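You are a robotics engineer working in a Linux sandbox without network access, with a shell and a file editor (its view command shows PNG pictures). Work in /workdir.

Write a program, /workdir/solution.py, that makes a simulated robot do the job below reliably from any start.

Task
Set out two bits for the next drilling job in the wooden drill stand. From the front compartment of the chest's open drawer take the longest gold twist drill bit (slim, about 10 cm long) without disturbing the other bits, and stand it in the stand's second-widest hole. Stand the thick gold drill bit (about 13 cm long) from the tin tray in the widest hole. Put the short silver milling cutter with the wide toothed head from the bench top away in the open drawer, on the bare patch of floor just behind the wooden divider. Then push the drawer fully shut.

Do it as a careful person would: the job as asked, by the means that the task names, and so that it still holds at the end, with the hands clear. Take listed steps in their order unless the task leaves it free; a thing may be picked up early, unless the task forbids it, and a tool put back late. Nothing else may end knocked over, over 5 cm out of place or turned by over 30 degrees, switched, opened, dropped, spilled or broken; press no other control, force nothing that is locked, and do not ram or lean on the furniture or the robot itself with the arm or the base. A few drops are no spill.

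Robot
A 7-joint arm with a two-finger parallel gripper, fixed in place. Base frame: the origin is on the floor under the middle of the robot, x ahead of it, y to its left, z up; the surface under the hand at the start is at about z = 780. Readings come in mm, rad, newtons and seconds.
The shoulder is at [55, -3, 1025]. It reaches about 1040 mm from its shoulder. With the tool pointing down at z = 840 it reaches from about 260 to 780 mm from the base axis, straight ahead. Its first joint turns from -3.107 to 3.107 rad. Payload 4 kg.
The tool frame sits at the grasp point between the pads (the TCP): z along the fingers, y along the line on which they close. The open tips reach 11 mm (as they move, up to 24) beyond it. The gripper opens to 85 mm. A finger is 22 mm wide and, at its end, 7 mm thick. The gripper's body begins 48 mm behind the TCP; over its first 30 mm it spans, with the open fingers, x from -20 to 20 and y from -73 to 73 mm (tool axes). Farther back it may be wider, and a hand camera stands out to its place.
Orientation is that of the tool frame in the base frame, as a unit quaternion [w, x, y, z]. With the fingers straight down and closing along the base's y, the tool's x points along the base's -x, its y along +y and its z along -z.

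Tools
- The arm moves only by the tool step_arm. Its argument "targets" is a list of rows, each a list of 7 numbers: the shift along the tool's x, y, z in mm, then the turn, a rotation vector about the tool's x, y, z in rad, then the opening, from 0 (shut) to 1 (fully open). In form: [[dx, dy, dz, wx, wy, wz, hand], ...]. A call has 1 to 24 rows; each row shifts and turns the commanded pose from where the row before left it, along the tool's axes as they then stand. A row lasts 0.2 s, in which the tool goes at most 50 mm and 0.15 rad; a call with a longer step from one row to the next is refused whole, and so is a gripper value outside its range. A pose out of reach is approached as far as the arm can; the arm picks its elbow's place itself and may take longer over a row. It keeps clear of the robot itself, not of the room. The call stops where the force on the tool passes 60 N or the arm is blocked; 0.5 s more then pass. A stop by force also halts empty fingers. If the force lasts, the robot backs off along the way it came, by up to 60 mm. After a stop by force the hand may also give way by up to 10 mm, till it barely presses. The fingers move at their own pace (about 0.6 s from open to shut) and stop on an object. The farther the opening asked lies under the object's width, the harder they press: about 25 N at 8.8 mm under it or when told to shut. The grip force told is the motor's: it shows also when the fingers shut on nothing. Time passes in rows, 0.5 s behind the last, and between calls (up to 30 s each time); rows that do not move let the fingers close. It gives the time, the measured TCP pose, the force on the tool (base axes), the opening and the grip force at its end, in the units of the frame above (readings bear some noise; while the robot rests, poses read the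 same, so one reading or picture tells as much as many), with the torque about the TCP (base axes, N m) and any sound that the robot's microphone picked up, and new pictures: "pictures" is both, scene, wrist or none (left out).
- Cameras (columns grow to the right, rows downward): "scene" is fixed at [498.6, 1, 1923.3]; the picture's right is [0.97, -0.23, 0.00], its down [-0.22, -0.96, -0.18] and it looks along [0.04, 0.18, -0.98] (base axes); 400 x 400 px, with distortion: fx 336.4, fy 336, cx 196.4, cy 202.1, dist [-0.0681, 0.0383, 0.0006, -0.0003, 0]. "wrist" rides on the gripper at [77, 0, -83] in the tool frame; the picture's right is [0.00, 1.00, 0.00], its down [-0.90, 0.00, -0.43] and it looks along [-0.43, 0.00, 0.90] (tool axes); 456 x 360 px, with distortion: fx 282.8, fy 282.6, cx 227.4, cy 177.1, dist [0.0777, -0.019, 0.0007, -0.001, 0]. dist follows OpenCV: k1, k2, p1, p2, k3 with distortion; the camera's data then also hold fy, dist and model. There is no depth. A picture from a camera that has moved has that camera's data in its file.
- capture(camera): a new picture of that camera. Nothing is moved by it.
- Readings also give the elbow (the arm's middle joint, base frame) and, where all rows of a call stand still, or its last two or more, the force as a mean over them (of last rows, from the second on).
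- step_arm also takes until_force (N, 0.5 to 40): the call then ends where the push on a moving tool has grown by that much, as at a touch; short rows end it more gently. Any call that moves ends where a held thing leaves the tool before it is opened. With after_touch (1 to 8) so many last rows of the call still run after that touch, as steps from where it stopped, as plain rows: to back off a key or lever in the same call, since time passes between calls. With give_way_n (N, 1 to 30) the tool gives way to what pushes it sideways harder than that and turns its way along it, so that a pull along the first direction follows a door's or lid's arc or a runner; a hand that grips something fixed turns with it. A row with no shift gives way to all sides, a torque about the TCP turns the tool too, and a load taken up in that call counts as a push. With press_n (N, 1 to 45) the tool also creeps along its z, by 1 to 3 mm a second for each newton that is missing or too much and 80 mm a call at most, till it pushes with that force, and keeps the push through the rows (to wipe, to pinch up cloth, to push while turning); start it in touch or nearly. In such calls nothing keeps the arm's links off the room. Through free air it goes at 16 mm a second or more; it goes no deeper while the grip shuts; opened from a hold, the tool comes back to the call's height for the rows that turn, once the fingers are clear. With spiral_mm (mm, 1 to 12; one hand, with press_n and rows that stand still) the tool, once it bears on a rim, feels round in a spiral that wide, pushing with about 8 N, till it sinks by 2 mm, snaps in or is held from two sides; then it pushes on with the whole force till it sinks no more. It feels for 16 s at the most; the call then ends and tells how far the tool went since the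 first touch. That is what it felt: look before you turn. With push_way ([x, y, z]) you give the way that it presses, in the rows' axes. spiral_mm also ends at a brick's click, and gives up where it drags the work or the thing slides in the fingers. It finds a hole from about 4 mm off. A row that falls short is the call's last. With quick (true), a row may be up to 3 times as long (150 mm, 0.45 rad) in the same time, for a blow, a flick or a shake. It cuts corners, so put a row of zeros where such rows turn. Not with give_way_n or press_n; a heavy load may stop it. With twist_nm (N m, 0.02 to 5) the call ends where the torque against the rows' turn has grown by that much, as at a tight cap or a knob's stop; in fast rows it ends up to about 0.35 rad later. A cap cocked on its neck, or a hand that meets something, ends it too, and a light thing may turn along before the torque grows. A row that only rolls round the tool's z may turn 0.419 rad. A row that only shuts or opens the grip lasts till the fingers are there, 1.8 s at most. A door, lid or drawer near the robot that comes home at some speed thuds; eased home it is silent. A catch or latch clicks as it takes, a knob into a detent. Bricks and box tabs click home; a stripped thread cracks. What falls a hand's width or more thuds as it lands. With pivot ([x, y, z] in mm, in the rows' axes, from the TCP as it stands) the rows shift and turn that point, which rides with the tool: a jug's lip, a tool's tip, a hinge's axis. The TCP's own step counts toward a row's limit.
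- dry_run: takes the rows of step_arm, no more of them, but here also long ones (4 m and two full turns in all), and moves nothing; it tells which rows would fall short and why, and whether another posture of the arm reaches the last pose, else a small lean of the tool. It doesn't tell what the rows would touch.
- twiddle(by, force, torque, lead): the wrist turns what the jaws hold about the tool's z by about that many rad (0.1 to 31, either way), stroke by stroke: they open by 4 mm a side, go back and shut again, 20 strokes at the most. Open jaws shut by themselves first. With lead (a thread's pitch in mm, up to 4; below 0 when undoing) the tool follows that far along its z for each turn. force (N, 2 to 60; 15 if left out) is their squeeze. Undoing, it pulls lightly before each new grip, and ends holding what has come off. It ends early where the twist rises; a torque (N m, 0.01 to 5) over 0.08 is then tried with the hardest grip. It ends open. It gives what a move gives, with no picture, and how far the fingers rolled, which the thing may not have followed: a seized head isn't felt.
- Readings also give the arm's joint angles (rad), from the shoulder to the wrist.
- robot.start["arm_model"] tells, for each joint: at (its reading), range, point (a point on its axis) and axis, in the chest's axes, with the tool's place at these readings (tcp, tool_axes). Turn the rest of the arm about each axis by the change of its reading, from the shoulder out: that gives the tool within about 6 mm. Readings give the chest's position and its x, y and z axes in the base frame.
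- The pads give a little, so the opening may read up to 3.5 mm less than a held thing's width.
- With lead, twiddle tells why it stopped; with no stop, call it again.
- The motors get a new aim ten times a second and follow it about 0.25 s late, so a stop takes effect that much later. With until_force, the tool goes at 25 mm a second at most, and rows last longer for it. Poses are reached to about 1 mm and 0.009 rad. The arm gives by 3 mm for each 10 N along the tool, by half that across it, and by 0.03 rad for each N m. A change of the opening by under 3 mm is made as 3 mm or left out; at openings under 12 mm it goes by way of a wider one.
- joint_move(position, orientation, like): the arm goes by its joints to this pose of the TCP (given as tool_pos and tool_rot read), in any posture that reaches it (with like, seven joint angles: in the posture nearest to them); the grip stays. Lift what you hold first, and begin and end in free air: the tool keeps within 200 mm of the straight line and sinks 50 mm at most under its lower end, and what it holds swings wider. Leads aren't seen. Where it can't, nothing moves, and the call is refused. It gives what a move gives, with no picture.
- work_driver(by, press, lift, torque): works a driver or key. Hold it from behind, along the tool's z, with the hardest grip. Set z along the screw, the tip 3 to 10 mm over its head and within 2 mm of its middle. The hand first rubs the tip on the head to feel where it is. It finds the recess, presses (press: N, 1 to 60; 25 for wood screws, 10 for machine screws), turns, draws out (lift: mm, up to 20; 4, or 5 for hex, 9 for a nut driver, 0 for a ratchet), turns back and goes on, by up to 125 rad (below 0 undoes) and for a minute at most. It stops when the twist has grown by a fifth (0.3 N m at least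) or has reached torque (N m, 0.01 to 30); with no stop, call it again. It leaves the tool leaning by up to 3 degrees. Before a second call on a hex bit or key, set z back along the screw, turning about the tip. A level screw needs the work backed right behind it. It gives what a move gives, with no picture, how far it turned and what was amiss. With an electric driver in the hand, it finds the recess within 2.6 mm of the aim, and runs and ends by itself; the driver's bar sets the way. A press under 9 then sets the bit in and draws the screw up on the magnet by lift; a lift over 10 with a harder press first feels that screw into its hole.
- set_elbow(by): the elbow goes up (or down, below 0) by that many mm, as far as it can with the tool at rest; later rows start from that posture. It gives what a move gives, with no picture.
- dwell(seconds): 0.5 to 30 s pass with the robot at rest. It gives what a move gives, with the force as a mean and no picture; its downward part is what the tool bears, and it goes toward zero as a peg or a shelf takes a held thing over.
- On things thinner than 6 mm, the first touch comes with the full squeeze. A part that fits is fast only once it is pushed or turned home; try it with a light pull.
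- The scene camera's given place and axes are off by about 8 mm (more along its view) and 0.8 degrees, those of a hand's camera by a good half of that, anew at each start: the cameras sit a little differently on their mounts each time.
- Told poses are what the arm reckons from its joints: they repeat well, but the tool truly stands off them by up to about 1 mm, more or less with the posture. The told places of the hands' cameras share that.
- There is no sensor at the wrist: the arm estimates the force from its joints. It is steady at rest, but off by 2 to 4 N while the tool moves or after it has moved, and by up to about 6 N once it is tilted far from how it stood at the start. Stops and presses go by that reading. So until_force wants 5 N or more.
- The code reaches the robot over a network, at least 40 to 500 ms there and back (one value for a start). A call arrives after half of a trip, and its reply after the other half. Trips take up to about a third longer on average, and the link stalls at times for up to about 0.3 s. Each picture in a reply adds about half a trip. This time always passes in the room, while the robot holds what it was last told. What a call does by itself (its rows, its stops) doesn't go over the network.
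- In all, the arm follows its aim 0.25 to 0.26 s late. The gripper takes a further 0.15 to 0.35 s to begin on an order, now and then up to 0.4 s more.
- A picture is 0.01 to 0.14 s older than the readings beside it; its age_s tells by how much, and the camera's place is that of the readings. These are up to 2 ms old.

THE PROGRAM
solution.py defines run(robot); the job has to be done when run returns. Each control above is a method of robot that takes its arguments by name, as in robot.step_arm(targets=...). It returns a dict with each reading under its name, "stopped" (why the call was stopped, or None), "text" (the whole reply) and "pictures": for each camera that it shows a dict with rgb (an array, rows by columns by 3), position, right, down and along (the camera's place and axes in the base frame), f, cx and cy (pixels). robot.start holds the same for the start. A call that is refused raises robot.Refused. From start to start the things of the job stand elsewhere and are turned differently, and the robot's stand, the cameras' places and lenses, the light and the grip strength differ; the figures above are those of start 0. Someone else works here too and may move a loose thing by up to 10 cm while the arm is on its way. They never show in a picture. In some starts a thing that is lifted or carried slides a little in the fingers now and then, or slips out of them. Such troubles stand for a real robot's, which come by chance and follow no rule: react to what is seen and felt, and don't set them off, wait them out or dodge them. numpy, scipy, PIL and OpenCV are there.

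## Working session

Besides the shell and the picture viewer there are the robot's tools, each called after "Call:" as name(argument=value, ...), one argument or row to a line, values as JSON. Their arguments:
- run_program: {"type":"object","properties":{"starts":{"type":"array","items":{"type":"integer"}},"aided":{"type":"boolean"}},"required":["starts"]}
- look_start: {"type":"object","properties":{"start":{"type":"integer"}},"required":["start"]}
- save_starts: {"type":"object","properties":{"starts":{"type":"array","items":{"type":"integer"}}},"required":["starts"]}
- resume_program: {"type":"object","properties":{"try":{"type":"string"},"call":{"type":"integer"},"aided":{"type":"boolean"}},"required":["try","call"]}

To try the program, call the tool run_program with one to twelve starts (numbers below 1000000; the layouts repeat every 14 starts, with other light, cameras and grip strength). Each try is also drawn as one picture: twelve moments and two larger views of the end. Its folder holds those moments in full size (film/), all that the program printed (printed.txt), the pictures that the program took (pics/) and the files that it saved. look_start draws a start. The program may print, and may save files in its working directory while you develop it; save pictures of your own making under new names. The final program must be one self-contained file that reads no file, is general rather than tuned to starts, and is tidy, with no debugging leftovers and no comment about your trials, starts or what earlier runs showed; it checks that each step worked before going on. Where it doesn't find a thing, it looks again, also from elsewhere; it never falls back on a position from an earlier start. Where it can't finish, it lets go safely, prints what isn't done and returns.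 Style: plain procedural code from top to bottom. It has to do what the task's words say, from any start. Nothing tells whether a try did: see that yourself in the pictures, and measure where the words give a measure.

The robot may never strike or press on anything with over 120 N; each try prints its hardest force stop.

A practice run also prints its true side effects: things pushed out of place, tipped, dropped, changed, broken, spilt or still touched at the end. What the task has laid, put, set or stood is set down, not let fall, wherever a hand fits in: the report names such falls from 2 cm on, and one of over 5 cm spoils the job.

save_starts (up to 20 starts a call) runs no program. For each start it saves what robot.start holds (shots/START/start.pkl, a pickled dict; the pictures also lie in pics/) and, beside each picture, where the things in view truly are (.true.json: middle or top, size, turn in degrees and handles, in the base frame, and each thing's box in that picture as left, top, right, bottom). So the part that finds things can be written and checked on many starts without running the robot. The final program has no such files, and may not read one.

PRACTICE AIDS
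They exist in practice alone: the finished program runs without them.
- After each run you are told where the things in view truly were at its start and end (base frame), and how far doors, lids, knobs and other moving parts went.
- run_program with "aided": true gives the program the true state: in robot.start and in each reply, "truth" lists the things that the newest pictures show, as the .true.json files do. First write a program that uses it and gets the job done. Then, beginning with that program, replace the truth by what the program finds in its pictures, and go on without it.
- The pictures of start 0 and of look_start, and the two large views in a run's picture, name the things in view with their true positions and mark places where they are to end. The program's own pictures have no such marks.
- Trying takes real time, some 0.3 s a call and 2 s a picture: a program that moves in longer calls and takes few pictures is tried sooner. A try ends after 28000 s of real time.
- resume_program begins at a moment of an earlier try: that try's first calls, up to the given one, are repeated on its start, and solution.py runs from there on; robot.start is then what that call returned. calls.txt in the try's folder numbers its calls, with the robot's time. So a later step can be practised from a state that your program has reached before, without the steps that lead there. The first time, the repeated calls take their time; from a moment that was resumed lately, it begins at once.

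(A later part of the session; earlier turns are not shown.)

```bash
cd /workdir; sed -n 1,560p solution.py
```

```text
"""Set two drill bits in the stand, put the cutter away in the drawer and shut the drawer.

Lengths are in mm and, unless a name says otherwise, in the robot's base frame. A pose is a
pair (position of the TCP, rotation matrix of the tool). Everything is found with the hand camera.
"""
import heapq
import itertools
from types import SimpleNamespace as Record

import cv2
import numpy as np
from scipy.ndimage import binary_closing, distance_transform_edt, gaussian_filter, map_coordinates
from scipy.optimize import least_squares
from scipy.spatial.transform import Rotation

UP = np.array([0.0, 0.0, 1.0])
BASE = Record(origin=np.zeros(3), axes=np.eye(3))
BENCH, BENCH_EDGE = 780.0, 190.0

# The hand, in the tool frame.
CAMERA_PLACE = np.array([77.0, 0.0, -83.0])
CAMERA_AXES = np.array([[0.0, -0.90296, -0.42972], [1.0, 0.0, 0.0], [0.0, -0.42972, 0.90296]])
FULL_OPENING = 85.0
FINGER_HALF_WIDTH = 11.0
PAD_END = np.array([-11.0, 0.0, -13.0])  # past this point the camera sees through a wider gap between the shut fingers

# The drawer, in its own frame: origin at the middle of the front panel's upper outer edge,
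# x into the drawer, y to the left, z up.
PANEL_TOP, PANEL_HALF_WIDTH, PANEL_HEIGHT = BENCH + 359.0, 130.5, 142.0
INNER_FRONT, INNER_HALF_WIDTH, RIM, FLOOR = 22.0, 120.0, -4.0, -134.0
DEPTHS, ACROSS = np.arange(90.0, 250.0), np.arange(-112.0, 113.0)  # the part of its floor that is mapped

# The stand: a block with a row of five holes.
STAND_LENGTH, STAND_WIDTH, STAND_HEIGHT = 150.0, 50.0, 40.0
HOLE_PITCH, HOLE_DEPTH, HOLE_RADII = 30.0, 30.0, (5.25, 4.25, 3.45)
OWN_BITS = {3: 57.0, 4: 46.0}  # how far the bits in its two narrowest holes stand above it
HOVER = 20.0  # how high over the stand a bit's butt hangs while the camera looks past it
ENTRY_LEAN = 15.0  # degrees by which a bit leans while its butt finds the hole

# The things to move. Lengths along them count from the butt, the end of the shank; a thing's frame
# has its origin in its middle and x towards its tip or head. A bit is gold from its collar to its point.
# The fingers come with an opening of jaws and reach down to depth below its axis. Where something is in
# their way at grip_at, they try the other slides: places so much nearer to the butt.
SLIM = Record(name="slim gold bit", length=95.0, radius=3.4, girth=4.0, collar=23.6, point=94.3,
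              grip_at=55.0, slides=(0, -22, 22), jaws=17.0, depth=3.5,
              hole=1, least_score=0.33, gold_widths=(5.1, 7.6))
THICK = Record(name="thick gold bit", length=133.0, radius=5.0, girth=5.5, collar=47.5, point=131.5,
               grip_at=60.0, slides=(0, -30, 28), jaws=22.0, depth=3.2,
               hole=0, least_score=0.28, gold_widths=(7.3, 12.0))
CUTTER = Record(name="milling cutter", length=68.0, radius=6.0, girth=10.0,
                grip_at=33.0, slides=(0, 20, -10), jaws=26.0, depth=5.0, least_score=0.21)
BUTT_ROUNDING = 1.0  # by so much the outline of a butt falls short of the shank's radius

W = Record()  # the robot, its latest readings and what is known of the room


class Failed(Exception):
    """A step did not work."""


class NoRoom(Failed):
    """The arm cannot get there, or not clear of the room."""


# ---------------------------------------------------------------- geometry

def unit(v):
    return v / np.linalg.norm(v, axis=-1, keepdims=True)


def turn(axis, degrees):
    return Rotation.from_rotvec(np.radians(degrees) * np.asarray(axis, float)).as_matrix()


def rotation_vector(matrix):
    return Rotation.from_matrix(matrix).as_rotvec()


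def heading_of(v):
    return np.degrees(np.arctan2(v[1], v[0]))


def level(heading):
    return turn(UP, heading)[:, 0]


def attitude(heading, lean=0.0, side=0.0):
    """Fingers down and camera towards the heading; lean swings the fingers that way, side across it."""
    return turn(UP, heading) @ np.diag([1.0, -1.0, -1.0]) @ turn([1, 0, 0], side) @ turn([0, 1, 0], lean)


def tip_reach(opening):
    """How far the fingertips stand beyond the TCP; they swing on an arc as they close."""
    return -32.5 + np.sqrt(57.0 ** 2 - (opening / 2 - 5.8) ** 2)


def to_base(frame, local):
    return frame.origin + np.asarray(local, float) @ frame.axes.T


def to_local(frame, points):
    return (np.asarray(points, float) - frame.origin) @ frame.axes


def in_drawer(point):
    return point[2] > PANEL_TOP + FLOOR - 20


def hole_place(hole):
    """Where a hole, counted from the widest, lies in the stand's frame."""
    return np.array([(2 - hole) * HOLE_PITCH, 0.0, 0.0])


# ---------------------------------------------------------------- the arm and its clearance

def arm_model(start):
    model, chest = start["arm_model"], np.array(start["chest position"])
    axes = np.array(start["chest axes"]).T
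    return Record(at=np.array(model["at"]), range=np.array(model["range"]),
                  points=np.array(model["point"]) @ axes.T + chest, axes=unit(np.array(model["axis"]) @ axes.T),
                  tcp=axes @ model["tcp"] + chest,
                  tool=Rotation.from_matrix(axes @ np.array(model["tool_axes"]).T).as_matrix())


def forward(joints):
    """TCP, tool axes, joint points and joint axes for a stack of postures."""
    joints = np.atleast_2d(joints)
    count = len(joints)
    own = Rotation.from_rotvec(((joints - W.arm.at)[..., None] * W.arm.axes).reshape(-1, 3))
    own = own.as_matrix().reshape(count, 7, 3, 3)
    rot, shift = np.tile(np.eye(3), (count, 1, 1)), np.zeros((count, 3))
    points, axes = np.zeros((count, 7, 3)), np.zeros((count, 7, 3))
    for i in range(7):
        points[:, i] = rot @ W.arm.points[i] + shift
        axes[:, i] = rot @ W.arm.axes[i]
        rot = rot @ own[:, i]
        shift = points[:, i] - rot @ W.arm.points[i]
    return rot @ W.arm.tcp + shift, rot @ W.arm.tool, points, axes


def solve_posture(position, rot, seed):
    """The elbow-up posture near the seed that reaches the pose, or None."""
    joints, used = np.array(seed, float), [0, 1, 3, 4, 5, 6]
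    joints[0] -= joints[2]
    joints[2] = 0.0
    for _ in range(30):
        tcp, tool, points, axes = (part[0] for part in forward(joints))
        error = np.r_[(position - tcp) / 300, rotation_vector(rot @ tool.T)]
        if np.abs(error).max() < 1e-3:
            return joints if joints[3] > 0 else None
        jacobian = np.vstack([np.cross(axes, tcp - points).T / 300, axes.T])[:, used]
        step = jacobian.T @ np.linalg.solve(jacobian @ jacobian.T + 1e-4 * np.eye(6), error)
        joints[used] += step * min(1.0, 0.6 / np.abs(step).max())
    return None


def posture_now():
    """The arm's posture as it would be with the elbow right up."""
    joints = solve_posture(W.position, W.rot, W.joints)
    return W.joints if joints is None else joints


def joint_margin(joints):
    return min((joints - W.arm.range[:, 0]).min(), (W.arm.range[:, 1] - joints).min())


def postures(position, rot):
    """The postures (wrist flipped or not) that reach the pose within the joints' ranges."""
    wrist = position - 309.0 * rot[:, 2] - W.arm.points[0]
    joints = solve_posture(position, rot, [np.arctan2(wrist[1], wrist[0]), 0.4, 0, 1.4, 0.1, 1.0, 0])
    if joints is None:
        return []
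    flipped = joints + [0, 0, 0, 0, np.pi, -2 * joints[5], np.pi]
    wrapped = [(q + np.pi) % (2 * np.pi) - np.pi for q in (joints, flipped)]
    return [q for q in wrapped if joint_margin(q) > 0.06 and (q[5] > 0 or abs(q[4]) < 2)]


def hand_balls(opening):
    """Balls (x, y, z, radius) in the tool frame that cover the hand, save for its fingertips."""
    half = opening / 2
    balls = [(0, 0, z, r) for z, r in ((-88, 40), (-120, 39), (-155, 39), (-190, 39), (-225, 39), (-265, 45), (-309, 55))]
    balls += [(84, 0, -100, 20), (60, 0, -120, 15), (66, 0, -152, 15)]
    for s in (-1, 1):
        balls += [(66, 33 * s, -152, 15), (-52, 10 * s, -96, 9), (-52, 10 * s, -119, 9)]
        for x in (-7, 7):
            balls += [(x, s * (53 + half / 4), -72, 11), (x, s * (36 + half / 2), -50, 12), (x, s * (17 + half), -27, 12)]
    return np.array(balls, float)


def tip_balls(opening, held):
    """Balls that cover the fingertips and what they hold."""
    half, reach = opening / 2, tip_reach(opening)
    balls = [(x * wide, s * (half + out), reach - back, r) for x in (-1, 1) for s in (-1, 1)
             for wide, out, back, r in ((7, 3, 4, 4), (4, 6, 16, 7.5), (4, 6, 28, 7.5))]
    if held is not None:
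        balls += [(*(held.butt + s * held.along), held.kind.girth) for s in np.linspace(0, held.kind.length, 12)]
    return np.array(balls, float)


def chest_boxes(hollow):
    """The chest as boxes (frame, low corner, high corner); hollow leaves the drawer's inside free."""
    if W.drawer is None:
        return []
    wide, gap = PANEL_HALF_WIDTH, W.drawer.out
    parts = [((gap, -150, 6), (gap + 400, 150, 270)), ((gap, -150, -400), (gap + 400, 150, -PANEL_HEIGHT)),
             ((gap - 33, -65, 88), (gap, 65, 100)),  # the handle of the drawer above
             ((-33, -65, -59), (0, 65, -47))]  # the drawer's own handle
    if hollow:
        parts += [((0, -wide, -PANEL_HEIGHT), (INNER_FRONT, wide, RIM)),
                  ((0, -wide, -PANEL_HEIGHT), (gap + 400, -INNER_HALF_WIDTH, RIM)),
                  ((0, INNER_HALF_WIDTH, -PANEL_HEIGHT), (gap + 400, wide, RIM))]
    else:
        parts += [((0, -wide, -PANEL_HEIGHT), (gap + 400, wide, 0))]
    return [(W.drawer, low, high) for low, high in parts]


def obstacles(working):
    """What no part of the hand may touch, and the surfaces that its fingertips may touch at work."""
    walls, floors = chest_boxes(hollow=working), [(BASE, (-2000, -2000, 0), (2000, 2000, BENCH + 12))]
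    if W.drawer is not None:
        walls.append((W.drawer, (W.drawer.out, -2000, -400), (2000, 2000, -120)))  # things at the back of the bench
        floors.append((W.drawer, (0, -PANEL_HALF_WIDTH, -PANEL_HEIGHT), (600, PANEL_HALF_WIDTH, FLOOR + 25)))
    if W.stand is not None:
        corner = np.array([STAND_LENGTH / 2, STAND_WIDTH / 2, 0])
        walls.append((W.stand, -corner - STAND_HEIGHT * UP, corner))
        walls += [(W.stand, hole_place(hole) - (4, 4, 0), hole_place(hole) + (4, 4, height)) for hole, height in W.standing.items()]
    return walls, floors


def ball_clearance(centres, radii, boxes):
    gaps = np.full(centres.shape[:-1], np.inf)
    for frame, low, high in boxes:
        local = to_local(frame, centres)
        outside = np.maximum(np.array(low) - local, local - np.array(high))
        distance = np.linalg.norm(np.maximum(outside, 0), axis=-1) + np.minimum(outside.max(-1), 0)
        gaps = np.minimum(gaps, distance - radii)
    return gaps.min()


def hand_clearance(tcp, tool, opening, held, working):
    """Least distance of the hand from the room, over a stack of poses."""
    walls, floors = obstacles(working)
    parts = ((hand_balls(opening), walls + floors), (tip_balls(opening, held), walls if working else walls + floors))
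    return min(ball_clearance(tcp[:, None] + np.einsum("nij,kj->nki", tool, balls[:, :3]), balls[:, 3], boxes)
               for balls, boxes in parts)


def forearm_clearance(joints):
    points = forward(joints)[2]
    centres = points[:, None, 3] + np.linspace(0, 1, 7)[:, None] * (points[:, None, 5] - points[:, None, 3])
    return ball_clearance(centres, 52.0, sum(obstacles(False), []))


def clearance(joints):
    """Least distance of the arm, with the hand as it is, from the room, over a stack of postures."""
    tcp, tool, _, _ = forward(joints)
    return min(hand_clearance(tcp, tool, W.opening, W.held, False), forearm_clearance(joints))


def between(poses):
    """The poses and some on the straight ways between them, as stacks of positions and axes."""
    tcp, tool = [poses[0][0]], [poses[0][1]]
    for (here, axes), (position, rot) in zip(poses, poses[1:]):
        shares = np.arange(1, 4)[:, None] / 3
        tcp += list(here + shares * (position - here))
        tool += list(axes @ Rotation.from_rotvec(shares * rotation_vector(axes.T @ rot)).as_matrix())
    return np.array(tcp), np.array(tool)


def follow(joints, poses):
    """The postures that the arm passes from this one through the poses, or None if it can't."""
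    path = [joints]
    for position, rot in poses:
        joints = solve_posture(position, rot, joints)
        if joints is None or joint_margin(joints) < 0.04 or joints[5] * path[0][5] < 0.04 or np.abs(joints - path[-1]).max() > 1:
            return None
        path.append(joints)


def choose(plans, opening):
    """The plan that leaves hand and arm the most room for its cost, with the posture that it begins in.

    A plan has poses, of which the first lies in free air, what is held in them, and a cost.
    """
    for plan in plans:
        tcp, tool = between(plan.poses)
        plan.room = min(hand_clearance(tcp, tool, opening, plan.held, True),
                        hand_clearance(tcp[:1], tool[:1], opening, plan.held, False) - 12, 20)
        plan.merit = 7 * np.sqrt(max(plan.room, 0)) - plan.cost
    best, best_score = None, -np.inf
    for plan in sorted((plan for plan in plans if plan.room > 0), key=lambda plan: -plan.merit):
        if plan.merit <= best_score:
            break
        for joints in postures(*plan.poses[0]):
            path = follow(joints, plan.poses)
            if path is None or forearm_clearance(path) < 15:
                continue
            cramped = max(0.25 - min(map(joint_margin, path)), 0) + max(0.4 - np.abs(path[:, 5]).min(), 0)
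            score = plan.merit - 40 * cramped - 5 * (joints[5] < 0) - 3 * (abs(joints[4]) > 2)
            if score > best_score and route(posture_now(), joints):
                best, best_score, plan.joints = plan, score, joints
    if best is None:
        raise NoRoom("the arm has no room there")
    return best


def leg_length(start, goal):
    return np.linalg.norm((goal - start) * [2, 2, 1, 2, 1, 1, 0.3]) + 0.3


def edge_risk(x):
    """The more, the nearer to the bench's edge the hand takes its load."""
    return 0.0 if W.held is None else max(BENCH_EDGE + 110 - x, 0) / 40


def leg_risk(start, goal, wanted):
    path = np.linspace(start, goal, int(np.abs(goal - start).max() / 0.05) + 2)
    return np.inf if clearance(path) < wanted else edge_risk(forward(path)[0][:, 0].min())


def route(start, goal):
    """Postures that lead clear of the room from start to goal, raised ones if need be; none if there is no way.

    The wrist is bent over to its other side only in the plane of the arm, where it does so smoothly.
    """
    wanted = min(25.0, clearance(np.array([start, goal])) - 3)
    flips = start[5] * goal[5] < 0
    if not flips and leg_risk(start, goal, wanted) == 0:
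        return [goal]
    stops = [start, goal]
    if min(start[5], goal[5]) < 0:
        stops += [np.array([azimuth, 0.15, 0, 2.0, 0, wrist, 0]) for azimuth in (0.85, 1.1, 1.4, -0.7) for wrist in (0.45, -0.45)]
    ends = [q if q[5] > 0 else np.array([np.clip(q[0], -0.7, 1.1), 0, 0, 0, 0, 0, 0]) for q in (start, goal)]
    for middle in np.linspace(*ends, 3):
        for shoulder, elbow, wrist in ((-0.3, 1.55, 1.4), (-0.25, 1.9, 1.2), (0.1, 1.9, 0.8), (0.1, 1.2, 1.4), (0.4, 1.4, 1.1)):
            stops += [np.array([middle[0], shoulder, 0, elbow, bend, wrist, middle[6]]) for bend in {0.0, middle[4]}]
    stops += [end + (swing, -rise, 0, fold, 0, 0, 0) for end in (start, goal) for swing in (-0.3, 0, 0.3)
              for rise, fold in ((0.1, 0.1), (0.35, 0), (0.35, 0.35), (0.7, 0.45))]
    stops = stops[:2] + [q for q in stops[2:] if joint_margin(q) > 0.06 and clearance(q) >= wanted]
    queue, done = [(0.0, [0], True)], set()
    while queue:
        cost, way, checked = heapq.heappop(queue)
        if way[-1] in done or cost == np.inf:
            continue
        if not checked:
            heapq.heappush(queue, (cost + leg_risk(stops[way[-2]], stops[way[-1]], wanted), way, True))
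            continue
        if way[-1] == 1:
            return [stops[i] for i in way[1:]]
        done.add(way[-1])
        a = stops[way[-1]]
        for i, b in enumerate(stops):
            if i not in done and (a[5] * b[5] > 0 or np.allclose(np.delete(a, 5), np.delete(b, 5))):
                heapq.heappush(queue, (cost + leg_length(a, b), way + [i], False))
    return []


# ---------------------------------------------------------------- moving

def note(reply):
    """Keep the readings. The camera's place is the finer record of the pose, so it is preferred."""
    w, x, y, z = reply["tool_rot"]
    W.rot = Rotation.from_quat([x, y, z, w]).as_matrix()
    W.position = np.array(reply["tool_pos"]) + W.offset
    W.joints, W.opening = np.array(reply["joint angles"]), reply["opening"]
    W.force, W.stopped = np.array(reply["ft_force"]), reply["stopped"]
    picture = (reply.get("pictures") or {}).get("wrist")
    if picture is not None:
        W.rot = told_axes(picture) @ CAMERA_AXES.T
        W.position = picture["position"] - W.rot @ CAMERA_PLACE
        W.offset += 0.3 * (W.position - reply["tool_pos"] - W.offset)
    return reply


def told_axes(picture):
    return Rotation.from_matrix(np.array([picture["right"], picture["down"], picture["along"]]).T).as_matrix()


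def still_rows(count):
    return [[0.0] * 6 + [W.hand]] * count


def set_opening(opening):
    W.hand = float(np.clip(opening / FULL_OPENING, 0, 1))
    note(W.robot.step_arm(targets=still_rows(3)))


def holding(kind):
    return W.hand == 0 and 2 * kind.radius - 3.5 < W.opening < 2 * kind.radius + 1.5


def move_through(poses, speed=200.0, **options):
    """Go straight from pose to pose. Tells whether a touch or a stop ended the move."""
    rows, places, here, axes = [], [], W.position, W.rot
    for position, rot in poses:
        shift, swing = position - here, rotation_vector(axes.T @ rot)
        count = int(np.ceil(max(np.linalg.norm(shift) / (0.2 * speed), np.linalg.norm(swing) / 0.13, 1)))
        for i in range(count):
            turned = axes @ Rotation.from_rotvec(swing * i / count).as_matrix()
            rows.append([*(turned.T @ shift / count).tolist(), *(swing / count).tolist(), W.hand])
            places.append(here + shift * (i + 1) / count)
        here, axes = position, rot
    for i in range(0, len(rows), 24):
        note(W.robot.step_arm(targets=rows[i:i + 24], **options))
        if W.held is not None and not holding(W.held.kind):
            raise Failed(f"the {W.held.kind.name} slipped out")
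        if W.stopped:
            return True
        if np.linalg.norm(W.position - places[i:i + 24][-1]) > 20:
            raise NoRoom("the arm did not reach its pose")
    return False


def move(position, rot=None, speed=200.0, **options):
    return move_through([(position, W.rot if rot is None else rot)], speed, **options)


def glide_through(poses, speed=200.0):
    """A move through free air, which has to arrive."""
    if move_through(poses, speed) or np.linalg.norm(W.position - poses[-1][0]) > 4 and move_through(poses[-1:], speed):
        raise Failed(f"the arm was {W.stopped}")


def glide(position, rot=None, speed=200.0):
    glide_through([(position, W.rot if rot is None else rot)], speed)


def jump(joints):
    """Go to a posture by the joints. Tells whether the arm found a way."""
    tcp, tool, _, _ = forward(joints)
    x, y, z, w = Rotation.from_matrix(tool[0]).as_quat().tolist()
    try:
        reply = W.robot.joint_move(position=(tcp[0] - W.offset).tolist(), orientation=[w, x, y, z], like=joints.tolist())
    except W.robot.Refused:
        return False
    return not note(reply)["stopped"]


def way_to(goal):
    """Poses through free air to a posture: the tool follows the way that an even turn of the joints gives it."""
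    here, poses = posture_now(), []
    for stop in route(here, goal):
        tcp, tool, _, _ = forward(np.linspace(here, stop, 30))
        length = np.linalg.norm(np.diff(tcp, axis=0), axis=1).max() / 38
        angle = Rotation.from_matrix(tool[:-1].transpose(0, 2, 1) @ tool[1:]).magnitude().max() / 0.125
        tcp, tool, _, _ = forward(np.linspace(here, stop, int(29 * max(length, angle)) + 2)[1:])
        poses += zip(tcp, tool)
        here = stop
    if not poses:
        raise NoRoom("the arm finds no way there")
    return poses


def travel(goal):
    """Go to a posture. The arm picks its own joints on the way; where these run out, plan anew."""
    for tries_left in (2, 1, 0):
        try:
            glide_through(way_to(goal))
            break
        except NoRoom:
            if not tries_left:
                raise
    if abs(W.joints[2]) > 0.2 and abs(W.joints[1]) > 0.2:
        note(W.robot.set_elbow(by=100))


# ---------------------------------------------------------------- pictures

def look():
    """A picture from the hand camera at rest, as logarithms of its colours, with the hand's pose."""
    return view_of(note(W.robot.step_arm(targets=still_rows(3), pictures="wrist"))["pictures"]["wrist"])


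def view_of(picture):
    colours = np.log(picture["rgb"].astype(np.float32) + 12)
    return Record(colours=colours, origin=W.position, axes=W.rot, opening=W.opening, held=W.held)


def camera_in_hand():
    return CAMERA_PLACE + W.mount[:3]


def camera_of(view):
    """Place and axes of the camera, with the correction for how it sits on its mount."""
    axes = CAMERA_AXES @ Rotation.from_rotvec(np.radians(W.mount[3:])).as_matrix()
    return to_base(view, camera_in_hand()), view.axes @ axes


def project(view, points):
    """Pixels (column, row) of points; those far outside the field of view land off the picture."""
    place, axes = camera_of(view)
    local = (points - place) @ axes
    depth = np.maximum(local[..., 2], 0.7 * np.hypot(local[..., 0], local[..., 1]) + 1e-6)
    x, y = local[..., 0] / depth, local[..., 1] / depth
    k1, k2, p1, p2, k3 = W.lens["dist"]
    r = x * x + y * y
    gain = 1 + r * (k1 + r * (k2 + r * k3))
    return np.stack([W.lens["cx"] + W.lens["f"] * (x * gain + 2 * p1 * x * y + p2 * (r + 2 * x * x)),
                     W.lens["cy"] + W.lens["fy"] * (y * gain + 2 * p2 * x * y + p1 * (r + 2 * y * y))], -1)


def sample(image, pixels):
    flat = pixels.reshape(-1, 2)[:, ::-1].T
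    layers = [map_coordinates(layer, flat, order=1, mode="nearest") for layer in np.atleast_3d(image).transpose(2, 0, 1)]
    return np.stack(layers, -1).reshape(pixels.shape[:-1] + image.shape[2:])


def free_of_hand(view, pixels):
    """Whether the pixels lie in the picture and show neither the hand nor what it holds."""
    half, reach, parts = view.opening / 2, tip_reach(view.opening), []
    for s in (-1, 1):
        finger = ((half - 1, reach + 1), (half + 8, reach + 1), (half + 15, reach - 8), (half + 15, -15), (half - 1, -15))
        link = ((half + 2, reach - 36), (half + 20, reach - 36), (20, -70), (72, -70))
        parts += [[(x, s * y, z) for x in (-wide, wide) for y, z in outline] for wide, outline in ((12, finger), (17, link))]
    if view.held is not None:
        ends = view.held.butt + np.outer((0, view.held.kind.length + 10), view.held.along)
        parts.append([end + (0, s * (view.held.kind.girth + 1), 0) for end in ends for s in (-1, 1)])
    mask = np.ones(view.colours.shape[:2], np.uint8)
    for part in parts:
        cv2.fillConvexPoly(mask, cv2.convexHull(project(view, to_base(view, part)).astype(np.int32)), 0)
    mask[:2] = mask[-2:] = mask[:, :2] = mask[:, -2:] = 0
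    return sample(mask, pixels) > 0


def edge_marks(view, points, outward, reach, polarity=0):
    """Seek the edges that lie at the points, within so many pixels across them.

    outward holds, per point, the edge's tangent and a direction across it. With polarity 1 the
    picture has to get brighter that way; with 0 any change of colour counts.
    Gives the pixels of the edges, their normals and their strengths.
    """
    pixels = project(view, points)
    tangent = unit(project(view, points + 0.1 * outward[:, 0]) - pixels)
    normal = tangent[:, ::-1] * [1, -1]
    normal *= np.sign(((project(view, points + 0.1 * outward[:, 1]) - pixels) * normal).sum(1))[:, None]
    offsets = np.arange(-reach, reach + 0.01, 0.125)
    probe = pixels[:, None] + offsets[:, None] * normal[:, None]
    smooth = np.exp(gaussian_filter(view.colours, (0.7, 0.7, 0)))
    beyond, before = sample(smooth, probe + 0.8 * normal[:, None]), sample(smooth, probe - 0.8 * normal[:, None])
    change = (beyond - before) / (beyond + before).mean(1, keepdims=True)
    strength = polarity * change.mean(-1) if polarity else np.linalg.norm(change, axis=-1) / np.sqrt(3)
    best = gaussian_filter(strength, (0, 2), mode="nearest").argmax(1)
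    inside = (best > 0) & (best < len(offsets) - 1)
    return pixels + offsets[best, None] * normal, normal, strength[np.arange(len(best)), best] * inside


def fit_edges(model, values, reaches, spread):
    """Adjust the values so that the model's edges lie on those in the pictures.

    model(values) lists (view, points, outward, polarity); spread tells how far each value may stray.
    Gives the values and the share of the edge points that agree.
    """
    first = values = np.array(values, float)
    for reach in reaches:
        marks = [edge_marks(*edge[:3], reach, edge[3]) for edge in model(values)]
        weight = np.minimum(np.concatenate([strength for _, _, strength in marks]).clip(0) / 0.05, 1)

        def misfit(trial):
            across = [((project(view, points) - found) * normal).sum(1)
```

```bash
cd /workdir; sed -n 561,1080p solution.py
```

```text
                      for (view, points, _, _), (found, normal, _) in zip(model(trial), marks)]
            return np.r_[np.concatenate(across) * weight / (0.12 * reach), (trial - first) / spread]

        result = least_squares(misfit, values, loss="soft_l1", max_nfev=30)
        values = result.x
    return values, np.mean((weight > 0.4) & (np.abs(result.fun[:len(weight)]) * 0.12 * reach < 0.8))


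def circle(centre, radius, across, along, angles):
    """Edge points of a circle in the plane of two directions, with their tangents and outward directions."""
    c, s = np.cos(np.radians(angles))[:, None], np.sin(np.radians(angles))[:, None]
    outward = c * across + s * along
    return centre + radius * outward, np.stack([c * along - s * across, outward], 1)


def line(start, end, across, count):
    """Edge points of a straight line, with their tangents and a direction across it."""
    start, end = np.array(start, float), np.array(end, float)
    return np.linspace(start, end, count), np.tile([unit(end - start), across], (count, 1, 1))


def placed(frame, edges):
    """Edges given in a frame, as one edge in the base frame."""
    points, outward = (np.concatenate(part) for part in zip(*edges))
    return to_base(frame, points), outward @ frame.axes.T


def in_sight(view, points):
    """Whether the points show in the picture, hidden neither by the hand nor by the chest."""
    seen = free_of_hand(view, project(view, points))
    bottom = [] if W.drawer is None else [(W.drawer, (0, -130, -PANEL_HEIGHT), (600, 130, FLOOR - 2))]
    for frame, low, high in chest_boxes(hollow=True) + bottom:
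        eye = to_local(frame, camera_of(view)[0])
        way = to_local(frame, points) - eye + 1e-9
        near, far = (np.array(low) - eye) / way, (np.array(high) - eye) / way
        first, last = np.minimum(near, far).max(-1), np.maximum(near, far).min(-1)
        seen &= (first > last) | (first > 0.99) | (last < 0)
    return seen


def top_view(view, frame, xs, ys, z):
    """The picture as it lies on a plane of the frame, a row per y, and where it is of use."""
    x, y = np.meshgrid(xs, ys)
    points = to_base(frame, np.stack([x, y, 0 * x + z], -1))
    return sample(view.colours, project(view, points)), in_sight(view, points)


def brightness(colours):
    return colours.mean(-1)


def warmth(colours):
    return colours[..., 0] - colours[..., 2]


def steeliness(colours, step):
    """High for bare steel, which is bright, cool and full of glints; step is the size of a pixel."""
    grey = brightness(colours)
    return grey - 1.5 * warmth(colours) + 2.5 * np.sqrt(np.hypot(*np.gradient(grey, step)))


def goldness(colours, most=0.9):
    """High for gold, but not for orange wood, red paint or green plastic."""
    return np.minimum(warmth(colours), 4 * colours[..., 1] - 2 * colours[..., 0] - 2 * colours[..., 2]).clip(-0.2, most)


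def search(view, feature, pattern, centre, span, step, headings=range(0, 360, 3), size=90):
    """Seek a pattern in the level plane through the centre, up to span from it.

    pattern(mean) rates a place by the means of the feature in boxes (x from, x to, y from, y to)
    that reach up to size from it. Gives the best place as a frame, with its score.
    """
    border, half = int(size / step) + 1, int(span / step)
    grid = np.arange(-half - border, half + border + 1) * step
    colours, usable = top_view(view, Record(origin=centre, axes=BASE.axes), grid, grid, 0.0)
    best = Record(score=-np.inf)
    if usable.sum() < 20:
        return best
    image = feature(colours)
    image = np.where(usable, image - np.median(image[usable]), 0).astype(np.float32)
    for heading in headings:
        rotation = cv2.getRotationMatrix2D((half + border,) * 2, float(heading), 1.0)
        sums = cv2.integral(cv2.warpAffine(image, rotation, image.shape), sdepth=cv2.CV_32F)

        def mean(*box):
            left, right, low, high = (border + int(np.floor(side / step + 1.0)) for side in box)
            corner = lambda row, column: sums[row:row + 2 * half + 1, column:column + 2 * half + 1]
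            total = corner(high, right) - corner(low, right) - corner(high, left) + corner(low, left)
            return total / max((right - left) * (high - low), 1)

        _, score, _, place = cv2.minMaxLoc(pattern(mean))
        if score > best.score:
            axes = turn(UP, heading)
            best = Record(score=score, origin=centre + axes[:, :2] @ (np.array(place) - half) * step, axes=axes)
    return best


def weakest(*cues):
    """Rates by the weakest of the cues, and a little by the others."""
    return 0.7 * np.minimum.reduce(cues) + 0.3 * sum(cues) / len(cues)


# ---------------------------------------------------------------- finding things

def finger_edges(opening):
    """The outline of the open fingertips as the camera sees it, in the tool frame."""
    edges = []
    for s in (-1, 1):
        y = s * opening / 2
        edges += [line((-11, y, -20), (-11, y, 4), (-1, 0, 0), 14), line((-5, y, 11), (5, y, 11), (0, 0, 1), 8),
                  line((9.95, y + 1.5 * s, 9.1), (9.95, y + 5 * s, 9.1), (0.82, 0, 0.58), 5)]
    return placed(BASE, edges)


def find_camera(views):
    """Find how the camera sits on its mount, from where the open fingers show in the pictures."""
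    fingers = Record(colours=np.mean([view.colours for view in views], 0), origin=BASE.origin, axes=BASE.axes)
    points, outward = finger_edges(views[0].opening)
    W.mount = np.zeros(6)
    shifts = np.mgrid[-12:12.1:0.75, -10.5:10.6:0.75, -18:18.1:1.2].reshape(3, -1).T @ CAMERA_AXES.T
    grey = fingers.colours.mean(-1)
    beyond, before = (sample(grey, project(fingers, points + side * outward[:, 1] - shifts[:, None])) for side in (0.9, -0.9))
    W.mount[:3] = shifts[np.clip(beyond - before, -0.2, 0.5).mean(1).argmax()]

    def model(mount):
        W.mount = mount
        return [(fingers, points, outward, 1)]

    W.mount, _ = fit_edges(model, W.mount, (3, 2), np.array([5, 5, 5, 0.1, 0.1, 0.1]))


def stand_pattern(mean):
    """A pale block with its widest holes at the front end."""
    top = [mean(x, x + 46, y, y + 13) for x in (-70, -23, 24) for y in (-21, 8)]
    wood = np.minimum.reduce(top)
    around = [mean(-70, 70, 29, 50), mean(-70, 70, -50, -29), mean(79, 89, -22, 22), mean(-89, -79, -22, 22)]
    holes = [mean(x - r, x + r, -r, r) for x, r in ((60, 3.5), (30, 3), (0, 2.5))]
    return weakest(wood, 2 * wood - around[0] - around[1], 2 * wood - around[2] - around[3], wood - sum(holes) / 3) \
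        + 0.1 * (wood - holes[0]) - 0.1 * sum(around) / 4


def bit_pattern(mean, kind):
    """Gold flutes of the bit's length and width, and a shank that is not gold."""
    r, first, last = kind.radius, kind.collar - kind.length / 2, kind.length / 2
    beside = lambda a, b: (mean(a, b, r + 1, r + 4) + mean(a, b, -r - 4, -r - 1)) / 2
    marks = np.linspace(first, last - 5, 5)
    ridges = [mean(a, b, -r, r) - beside(a, b) for a, b in zip(marks, marks[1:])]
    flanks = [mean(first, last - 5, *band) - beside(first, last - 5) for band in ((0.55 * r, r), (-r, -0.55 * r))]
    step = mean(first, first + 10, -r, r) - mean(first - 12, first, -r, r)
    return weakest(*ridges, 1.4 * flanks[0], 1.4 * flanks[1], step) + 0.2 * step


def cutter_pattern(mean, plainness):
    """A shiny shank, a thin neck and a wide head; plainness tells how much it counts that the ground round it is even."""
    shank = [mean(a, a + 15, -5, 5) - np.maximum(mean(a, a + 15, 7, 12), mean(a, a + 15, -12, -7)) for a in (-33, -18, -3)]
    ears = [mean(25, 33, *side) - (mean(14, 22, *side) + mean(36, 42, *side)) / 2 for side in ((4, 10), (-10, -4))]
    butt = mean(-33, -25, -5, 5) - mean(-44, -36, -5, 5)
    ground = [mean(a, a + 22, *side) for a in (-34, -11, 12) for side in ((13, 21), (-21, -13))]
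    ground += [mean(-50, -40, -10, 10), mean(40, 50, -10, 10)]
    return weakest(*shank, *ears, butt) - plainness * np.ptp(ground, axis=0)


def hole_pattern(mean):
    """A dark spot in pale wood."""
    return mean(-7, 7, -7, 7) - mean(-3, 3, -3, 3)


def drawer_pattern(mean):
    """The bright upper edges of the front panel and of the side walls."""
    cues = []
    for s in (-1, 1):
        half, rim, outside = sorted((0, 115 * s)), sorted((121 * s, 129 * s)), sorted((132 * s, 140 * s))
        top = mean(1, 21, *half)
        cues += [top - mean(-9, -1, *half), top - mean(24, 34, *half), mean(5, 120, *rim) - mean(5, 120, *outside)]
    return weakest(*(np.minimum(cue, 0.4) for cue in cues))


def fit_frame(frame, edges, views, reaches):
    """Shift and turn a level frame till its edges lie on those in the views. Gives it, with the share that agrees."""
    def moved(values):
        return Record(origin=frame.origin + [values[0], values[1], 0], axes=turn(UP, values[2]) @ frame.axes)

    def model(values):
        points, outward = placed(moved(values), edges)
        return [(view, points[seen], outward[seen], 0) for view, seen in shown if seen.any()]

    shown = [(view, in_sight(view, placed(frame, edges)[0] + UP)) for view in views]
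    if sum(seen.sum() for _, seen in shown) < 12:
        return frame, 0.0
    values, share = fit_edges(model, np.zeros(3), reaches, np.array([8, 8, 4]))
    return moved(values), share


def drawer_edges():
    edges = [line((x, -112, z), (x, 112, z), (1, 0, 0), 20) for x, z in ((0, 0), (INNER_FRONT, RIM))]
    for y in (-PANEL_HALF_WIDTH, -INNER_HALF_WIDTH, INNER_HALF_WIDTH, PANEL_HALF_WIDTH):
        edges.append(line((30, y, RIM), (150, y, RIM), (0, 1, 0), 14))
    return edges


def stand_edges():
    """The outline of the stand's top and of its empty holes."""
    x, y = STAND_LENGTH / 2, STAND_WIDTH / 2
    edges = [line((8 - x, s * y, 0), (x - 8, s * y, 0), (0, s, 0), 12) for s in (-1, 1)]
    edges += [line((s * x, 6 - y, 0), (s * x, y - 6, 0), (s, 0, 0), 6) for s in (-1, 1)]
    for hole, radius in enumerate(HOLE_RADII):
        if hole not in W.standing:
            edges.append(circle(hole_place(hole), radius, BASE.axes[0], BASE.axes[1], np.arange(0, 360, 30)))
    return edges


def measure_out(views):
    """How far the drawer stands out: where the lower edge of the drawer above crosses it."""
    xs, changes = np.arange(100, 300, 0.5), []
    x, y = np.meshgrid(xs, np.arange(-60, 61, 4.0))
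    for view in views:
        colours = sample(view.colours, project(view, to_base(W.drawer, np.stack([x, y, 0 * x + 6], -1))))
        changes.append(np.linalg.norm(colours[:, 8:] - colours[:, :-8], axis=-1))
    edge = np.percentile(np.concatenate(changes), 25, axis=0)
    if edge.max() < 0.3:
        raise Failed("the front of the chest is not to be seen")
    return xs[4 + edge.argmax()]


def fit_bit(bit, views):
    """Lay the outline of a bit's gold part on the pictures. Gives its frame; its height takes two of them."""
    kind = bit.kind
    stations = np.linspace(kind.collar + 3, kind.length - 9, 24) - kind.length / 2
    golden = [Record(**{**vars(view), "colours": -goldness(view.colours)[..., None]}) for view in views]

    def moved(values):
        axes = bit.axes @ turn(UP, values[3]) @ turn([0, 1, 0], values[4])
        return Record(kind=kind, origin=to_base(bit, values[:3]), axes=axes)

    def outlines(values):
        frame, edges = moved(values), []
        along = frame.axes[:, 0]
        for view in golden:
            side = unit(np.cross(along, camera_of(view)[0] - frame.origin))
            ends = frame.origin + stations[[0, -1], None] * along
            parts = [line(*(ends + s * values[5] * side), s * side, len(stations)) for s in (-1, 1)]
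            collar = frame.origin + (kind.collar - kind.length / 2) * along + 0.9 * kind.radius * np.cross(side, along)
            parts.append(line(collar - 0.4 * kind.radius * side, collar + 0.4 * kind.radius * side, -along, 5))
            edges.append((view, *placed(BASE, parts), 1))
        return edges

    def model(values):
        return [(view, points[seen], outward[seen], 1)
                for (view, points, outward, _), seen in zip(outlines(values), shown) if seen.any()]

    first = [0, 0, 0, 0, 0, kind.radius]
    shown = [in_sight(view, points) for view, points, _, _ in outlines(first)]
    if sum(seen.sum() for seen in shown) < 16:
        return bit
    spread = np.array([4, 4, 8, 5, 8, 1]) if len(views) > 1 else np.array([4, 4, 0.01, 5, 0.01, 1])
    values, _ = fit_edges(model, first, (6, 4, 3), spread)
    return moved(values)


def shank_contrast(view, kind, frame):
    """How plainly a shank shows behind the gold part of a bit in this frame."""
    collar = kind.collar - kind.length / 2
    colours, _ = top_view(view, frame, np.arange(collar - 21, collar - 3), np.arange(-kind.radius - 3, kind.radius + 3.1, 0.5), 0.0)
    across = np.median(brightness(colours), axis=1)
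    return np.abs(np.diff(gaussian_filter(across, 1))).sum()


def gold_fits(view, kind, frame):
    """Whether the gold part of the bit in this frame is as wide and as long as that of its kind."""
    xs = np.arange(kind.collar - 25, kind.length + 25)
    colours, _ = top_view(view, frame, xs - kind.length / 2, np.arange(-kind.radius - 6, kind.radius + 6.1, 0.25), 0.0)
    yellow = np.exp(colours) @ [1, 1, -2]
    across = yellow[:, (xs > kind.collar + 3) & (xs < kind.length - 20)].mean(1)
    half = (across.max() + np.percentile(across, 20)) / 2
    width, ends = 0.25 * np.sum(across > half), xs[yellow.max(0) > half][[0, -1]] - (kind.collar, kind.point)
    blur = max(np.linalg.norm(frame.origin - camera_of(view)[0]) - 280, 0) / 200
    (least, most), excess = kind.gold_widths, ends[1] - ends[0]
    if in_drawer(frame.origin):  # there are thinner and shorter gold bits, and one may touch its end
        return least + 0.5 < width < most + blur and excess > -5 and np.abs(ends).min() < 9
    if kind is SLIM and excess > 5.5:
        return False
    shade = 1.0 if abs(excess) < 6 else 0.0  # with the right length, some of the width may be lost in shade
    return least - shade < width < most + blur


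def painted_out(view, kind, frame):
    """The view with a grey stroke over the thing in this frame."""
    ends = project(view, to_base(frame, [(s * kind.length / 2, 0, 0) for s in (-1, 1)]))
    thickness = int(np.linalg.norm(ends[1] - ends[0]) * 9 / kind.length) + 1
    colours = cv2.line(view.colours.copy(), *ends.astype(int).tolist(), [float(view.colours.mean())] * 3, thickness)
    return Record(**{**vars(view), "colours": colours})


def match(kind, view, centre, span, step, headings=range(0, 360, 3)):
    """The frame in the level plane through the centre that best fits a thing of this kind, with its score."""
    if kind is CUTTER:
        feature, pattern = lambda colours: steeliness(colours, step), lambda mean: cutter_pattern(mean, 0.45 if span > 20 else 0.0)
    else:
        feature, pattern = goldness, lambda mean: bit_pattern(mean, kind)
    return Record(kind=kind, **vars(search(view, feature, pattern, centre, span, step, headings)))


def recognise(kind, view, centre, span, step=1.0):
    """The frame of the thing of this kind in the level plane through the centre, or None."""
    for _ in range(3):
        found = match(kind, view, centre, span, step)
        if found.score < kind.least_score:
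            break
        if kind is CUTTER:
            if in_sight(view, to_base(found, [(x, 0, 0) for x in (-30, 0, 30)])).all():
                return found
        elif gold_fits(view, kind, found):
            # The gold part looks alike from both ends, so the shank decides.
            headings = heading_of(found.axes[:, 0]) + np.array([177, 180, 183])
            other = match(kind, view, to_base(found, (kind.collar - 2, 0, 0)), 10, step, headings)
            return max(found, other, key=lambda frame: frame.score + 0.15 * shank_contrast(view, kind, frame))
        view = painted_out(view, kind, found)
    return None


def is_bare(colours, usable):
    """A map that tells where a top view shows an even surface."""
    grey = brightness(colours)
    return usable & (gaussian_filter(np.abs(gaussian_filter(grey, 1) - gaussian_filter(grey, 4)), 1.5) < 0.04)


def widest_gap(bare):
    """Row, column and radius of the largest circle that is bare on the map."""
    room = distance_transform_edt(np.pad(bare, 1))[1:-1, 1:-1]
    return *np.unravel_index(room.argmax(), room.shape), room.max()


def bare_floor(view):
    """A map of the drawer's floor, a row per mm across it, that tells where it is bare."""
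    return is_bare(*top_view(view, W.drawer, DEPTHS, ACROSS, FLOOR + 3))


def find_patch(view):
    """Where to lay the cutter on the bare floor behind the divider, in the drawer's frame; None if there is no such floor."""
    bare = bare_floor(view)
    row, column, radius = widest_gap(bare)
    front = column - np.argmin(bare[row, column::-1])
    wood = np.median(warmth(top_view(view, W.drawer, DEPTHS[front] - np.arange(20), ACROSS, FLOOR + 19)[0]), axis=0)
    right, left = row - np.argmin(bare[row::-1, column]), row + np.argmin(bare[row:, column])
    if radius < 20 or left - right < CUTTER.length or wood.max() - wood.min() < 0.15:
        return None
    # A little towards the drawer's middle, where the hand has more room.
    return np.array([DEPTHS[front] + 29, 0.85 * (ACROSS[left] + ACROSS[right]) / 2, FLOOR])


def patch_is_covered(view):
    """Whether something as large as the cutter lies on the patch."""
    patch = bare_floor(view)[np.ix_(np.abs(ACROSS - W.patch[1]) < 40, np.abs(DEPTHS - W.patch[0]) < 25)]
    return np.sum(patch.mean(1) < 0.8) > 0.6 * CUTTER.length


def hold_of(kind, tilt, slide=0.0, deeper=0.0):
    """How a thing lies in the hand, with its tip tilted so many degrees towards the wrist."""
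    along = turn([0, 1, 0], tilt)[:, 0]
    crossing = np.array([0, 0, tip_reach(2 * kind.radius) - kind.depth - deeper])
    return Record(kind=kind, tilt=tilt, slide=slide, along=along, butt=crossing - (kind.grip_at - slide) * along)


def gold_rows(view):
    """The rows of the picture in which the gold part of the held bit begins and ends."""
    kind, rows = W.held.kind, np.arange(5, 350)
    axis = W.held.butt + np.linspace(kind.length + 30, -20, 30)[:, None] * W.held.along
    middle, flank = (project(view, to_base(view, axis + (0, y, 0))) for y in (0, kind.radius))
    centre, half = np.interp(rows, middle[:, 1], middle[:, 0]), np.interp(rows, middle[:, 1], flank[:, 0] - middle[:, 0])
    gold = gaussian_filter(goldness(view.colours, 1.3), 0.8)

    def band(first, last):
        columns = centre[:, None] + half[:, None] * np.linspace(first, last, 9)
        return sample(gold, np.stack(np.broadcast_arrays(columns, rows[:, None]), -1))

    background = np.maximum(np.maximum(band(1.4, 2).mean(1), band(-2, -1.4).mean(1)) + 0.15, np.median(gold) + 0.33)
    total = np.cumsum(np.clip(np.percentile(band(-0.7, 0.7), 70, axis=1) - background, -0.25, 0.25))
    gain = total - np.minimum.accumulate(total)
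    if gain.max() < 8:
        raise Failed("the bit in the hand is not to be made out")
    return rows[gain.argmax()] + 0.5, rows[total[:gain.argmax()].argmin()] + 0.5


def mark_rows(held):
    """The rows in which the camera sees the collar (where the gold begins), the tip and the butt of a held bit."""
    kind, facing = held.kind, np.cross(held.along, [0, -1, 0])
    marks = ((kind.collar, kind.radius), (kind.point, 0.0), (0.0, kind.radius - BUTT_ROUNDING))
    return project(BASE, np.array([held.butt + up * held.along + out * facing for up, out in marks]))[:, 1]


def fit_hold(rows, drop=None):
    """How the bit lies in the hand, from the rows of its marks, and how badly these agree.

    The row of its butt and how far that hangs below the TCP, where they are known, make it exact.
    """
    def misfit(values):
        held = hold_of(W.held.kind, *values)
        errors = [*((mark_rows(held)[:len(rows)] - rows) / [1.5, 2.0, 0.3][:len(rows)]), values[2] / 0.7]
        if drop is not None:
            errors.append((-(W.rot @ held.butt)[2] - drop) / 1.5)
        if len(rows) < 3:
            turned = (held.tilt - W.held.tilt) / 2
            errors.append(turned / np.hypot(1, turned / 2))
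        return errors

    result = least_squares(misfit, [W.held.tilt, W.held.slide, 0.0])
    held = hold_of(W.held.kind, *result.x)
    if abs(held.tilt - W.gripped_tilt) < 3:  # so small a turn may as well be an error of the camera
        held.tilt = (held.tilt + W.gripped_tilt) / 2
    return held, np.linalg.norm(result.fun)


def butt_row(view, expected):
    """The row, near the expected one, in which the butt of the held bit ends against the pale stand; None if it is hidden."""
    radius, butt, eye = W.held.kind.radius, W.held.butt, camera_in_hand()
    # From a camera that sits to one side, a finger may hide the butt's middle; then its rim is read farther out.
    share = (FINGER_HALF_WIDTH - butt[0]) / (eye[0] - butt[0])
    aside = max(abs(eye[1]) * share - radius, 0) / (1 - share)
    if aside > 0.6 * radius:
        return None
    middle, read, curved = project(BASE, butt + [(0, 0, 0), (0, -np.sign(eye[1]) * aside, 0), (0, 0, -aside ** 2 / radius)])
    rows, columns = expected + np.arange(-18, 18.1, 0.25), read[0] + np.arange(-2, 2.1)
    grey = sample(np.exp(view.colours).mean(-1), np.stack(np.broadcast_arrays(columns, rows[:, None]), -1)).mean(1)
    rise = gaussian_filter(grey, 4, order=1) / grey.mean()
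    return rows[rise.argmax()] + 0.2 + curved[1] - middle[1] if rise.max() > 0.006 else None


def measure_hole(view, hole, near):
    """Where the hole that is expected near this place lies, and whether its whole rim shows."""
    r, spot = HOLE_RADII[hole], search(view, brightness, hole_pattern, near, 9, 0.5, [0], 8)
    if spot.score < 0.15:
        raise Failed("the hole is not where it was expected")

    def model(values):
        points, outward = circle(np.r_[values[:2], near[2]], values[2], BASE.axes[0], BASE.axes[1], np.arange(0, 360, 15))
        return [(view, points, outward, 1)]

    values, share = fit_edges(model, [*spot.origin[:2], r], (4, 3, 1.5), np.array([4, 4, 0.5]))
    return (np.r_[values[:2], near[2]], True) if share >= 0.6 and abs(values[2] - r) <= 0.45 else (spot.origin, False)


def stands(view, kind, hole):
    """Whether the picture shows the gold of the bit upright over the hole."""
    heights = np.linspace(max(kind.collar - HOLE_DEPTH, 0) + 8, kind.length - HOLE_DEPTH - 6, 20)
    points = hole + heights[:, None, None] * UP + np.arange(-3, 3.1)[:, None] * view.axes[:, 1]
    gold = goldness(view.colours)
    seen = in_sight(view, points[:, 3])
    golden = sample(gold, project(view, points)).max(1) > np.median(gold) + 0.4
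    return seen.sum() >= 5 and golden[seen].mean() > 0.75


# ---------------------------------------------------------------- looking round

def go_to(poses):
    """Go to the best of these poses in free air; the earlier ones are preferred."""
    plans = [Record(poses=[pose], held=W.held, cost=0.3 * i + 4 * edge_risk(pose[0][0])) for i, pose in enumerate(poses)]
    travel(choose(plans, W.opening).joints)


def aimed(point, distance, rot, aside=0.0):
    """The pose in which the camera has the point at this distance, above the fingers in its picture."""
    return point - rot @ (CAMERA_PLACE + distance * turn([0, 1, 0], -13)[:, 2] + [0, aside, 0]), rot


def bench_view(y):
    """A picture of the bench from high above."""
    go_to([(np.array([380.0, y, z]), attitude(0, 35)) for z in (1330.0, 1270.0, 1210.0)])
    return look()


def drawer_view(x, y, z, lean):
    go_to([(to_base(W.drawer, (x - back, y, z + back)), W.drawer.axes @ attitude(0, lean)) for back in (0, 20, 40)])
    return look()


def low_view(x, y):
    """A picture of the bench round that place."""
    go_to([aimed(np.array([x, y, BENCH]), distance, attitude(0, lean)) for distance in (340, 380, 450) for lean in (22, 30, 15)])
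    return look()


def tour(stops):
    """Yield a picture per stop (a function that takes one, and its arguments), save where the arm can't get."""
    for take_view, *arguments in stops:
        try:
            yield take_view(*arguments)
        except Failed:
            continue


def survey():
    """Look over the bench; find how the camera sits, and the drawer. Gives the pictures."""
    first = postures(np.array([380.0, 150.0, 1330.0]), attitude(0, 35))[0]
    if not (jump(first) or jump((W.joints + first) / 2) and jump(first)):
        travel(first)
    views = [bench_view(y) for y in (-80, 150, 380)]
    find_camera(views)
    for more in (265, 35, 495, -195, None):
        found = max((search(view, brightness, drawer_pattern, np.array([520, view.origin[1], PANEL_TOP]), 200, 1.5,
                            range(-16, 17), 145) for view in views), key=lambda frame: frame.score)
        drawer, share = max((fit_frame(found, drawer_edges(), [view], (4, 2)) for view in views), key=lambda fit: fit[1])
        if found.score > 0.15 and share > 0.5:
            break
        if more is None:
            raise Failed("the open drawer is not to be found")
        views.append(bench_view(more))
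    W.drawer = Record(origin=drawer.origin, axes=drawer.axes, out=160.0)
    inside = [drawer_view(25, 70, 130, 45), drawer_view(35, -50, 105, 42)]
    drawer, _ = fit_frame(drawer, drawer_edges(), inside, (6, 3, 2))
    W.drawer = Record(origin=drawer.origin, axes=drawer.axes, out=160.0)
    W.drawer.out = measure_out(inside)
    return views, inside


def spot_stand(view, centre, span, step):
    """Seek the stand in a picture and note where it is. Tells whether it was found."""
    found = search(view, brightness, stand_pattern, np.r_[centre[:2], BENCH + STAND_HEIGHT], span, step)
    if found.score < 0.12:
        return False
    stand, share = fit_frame(found, stand_edges(), [view], (4, 2, 1.5))
```

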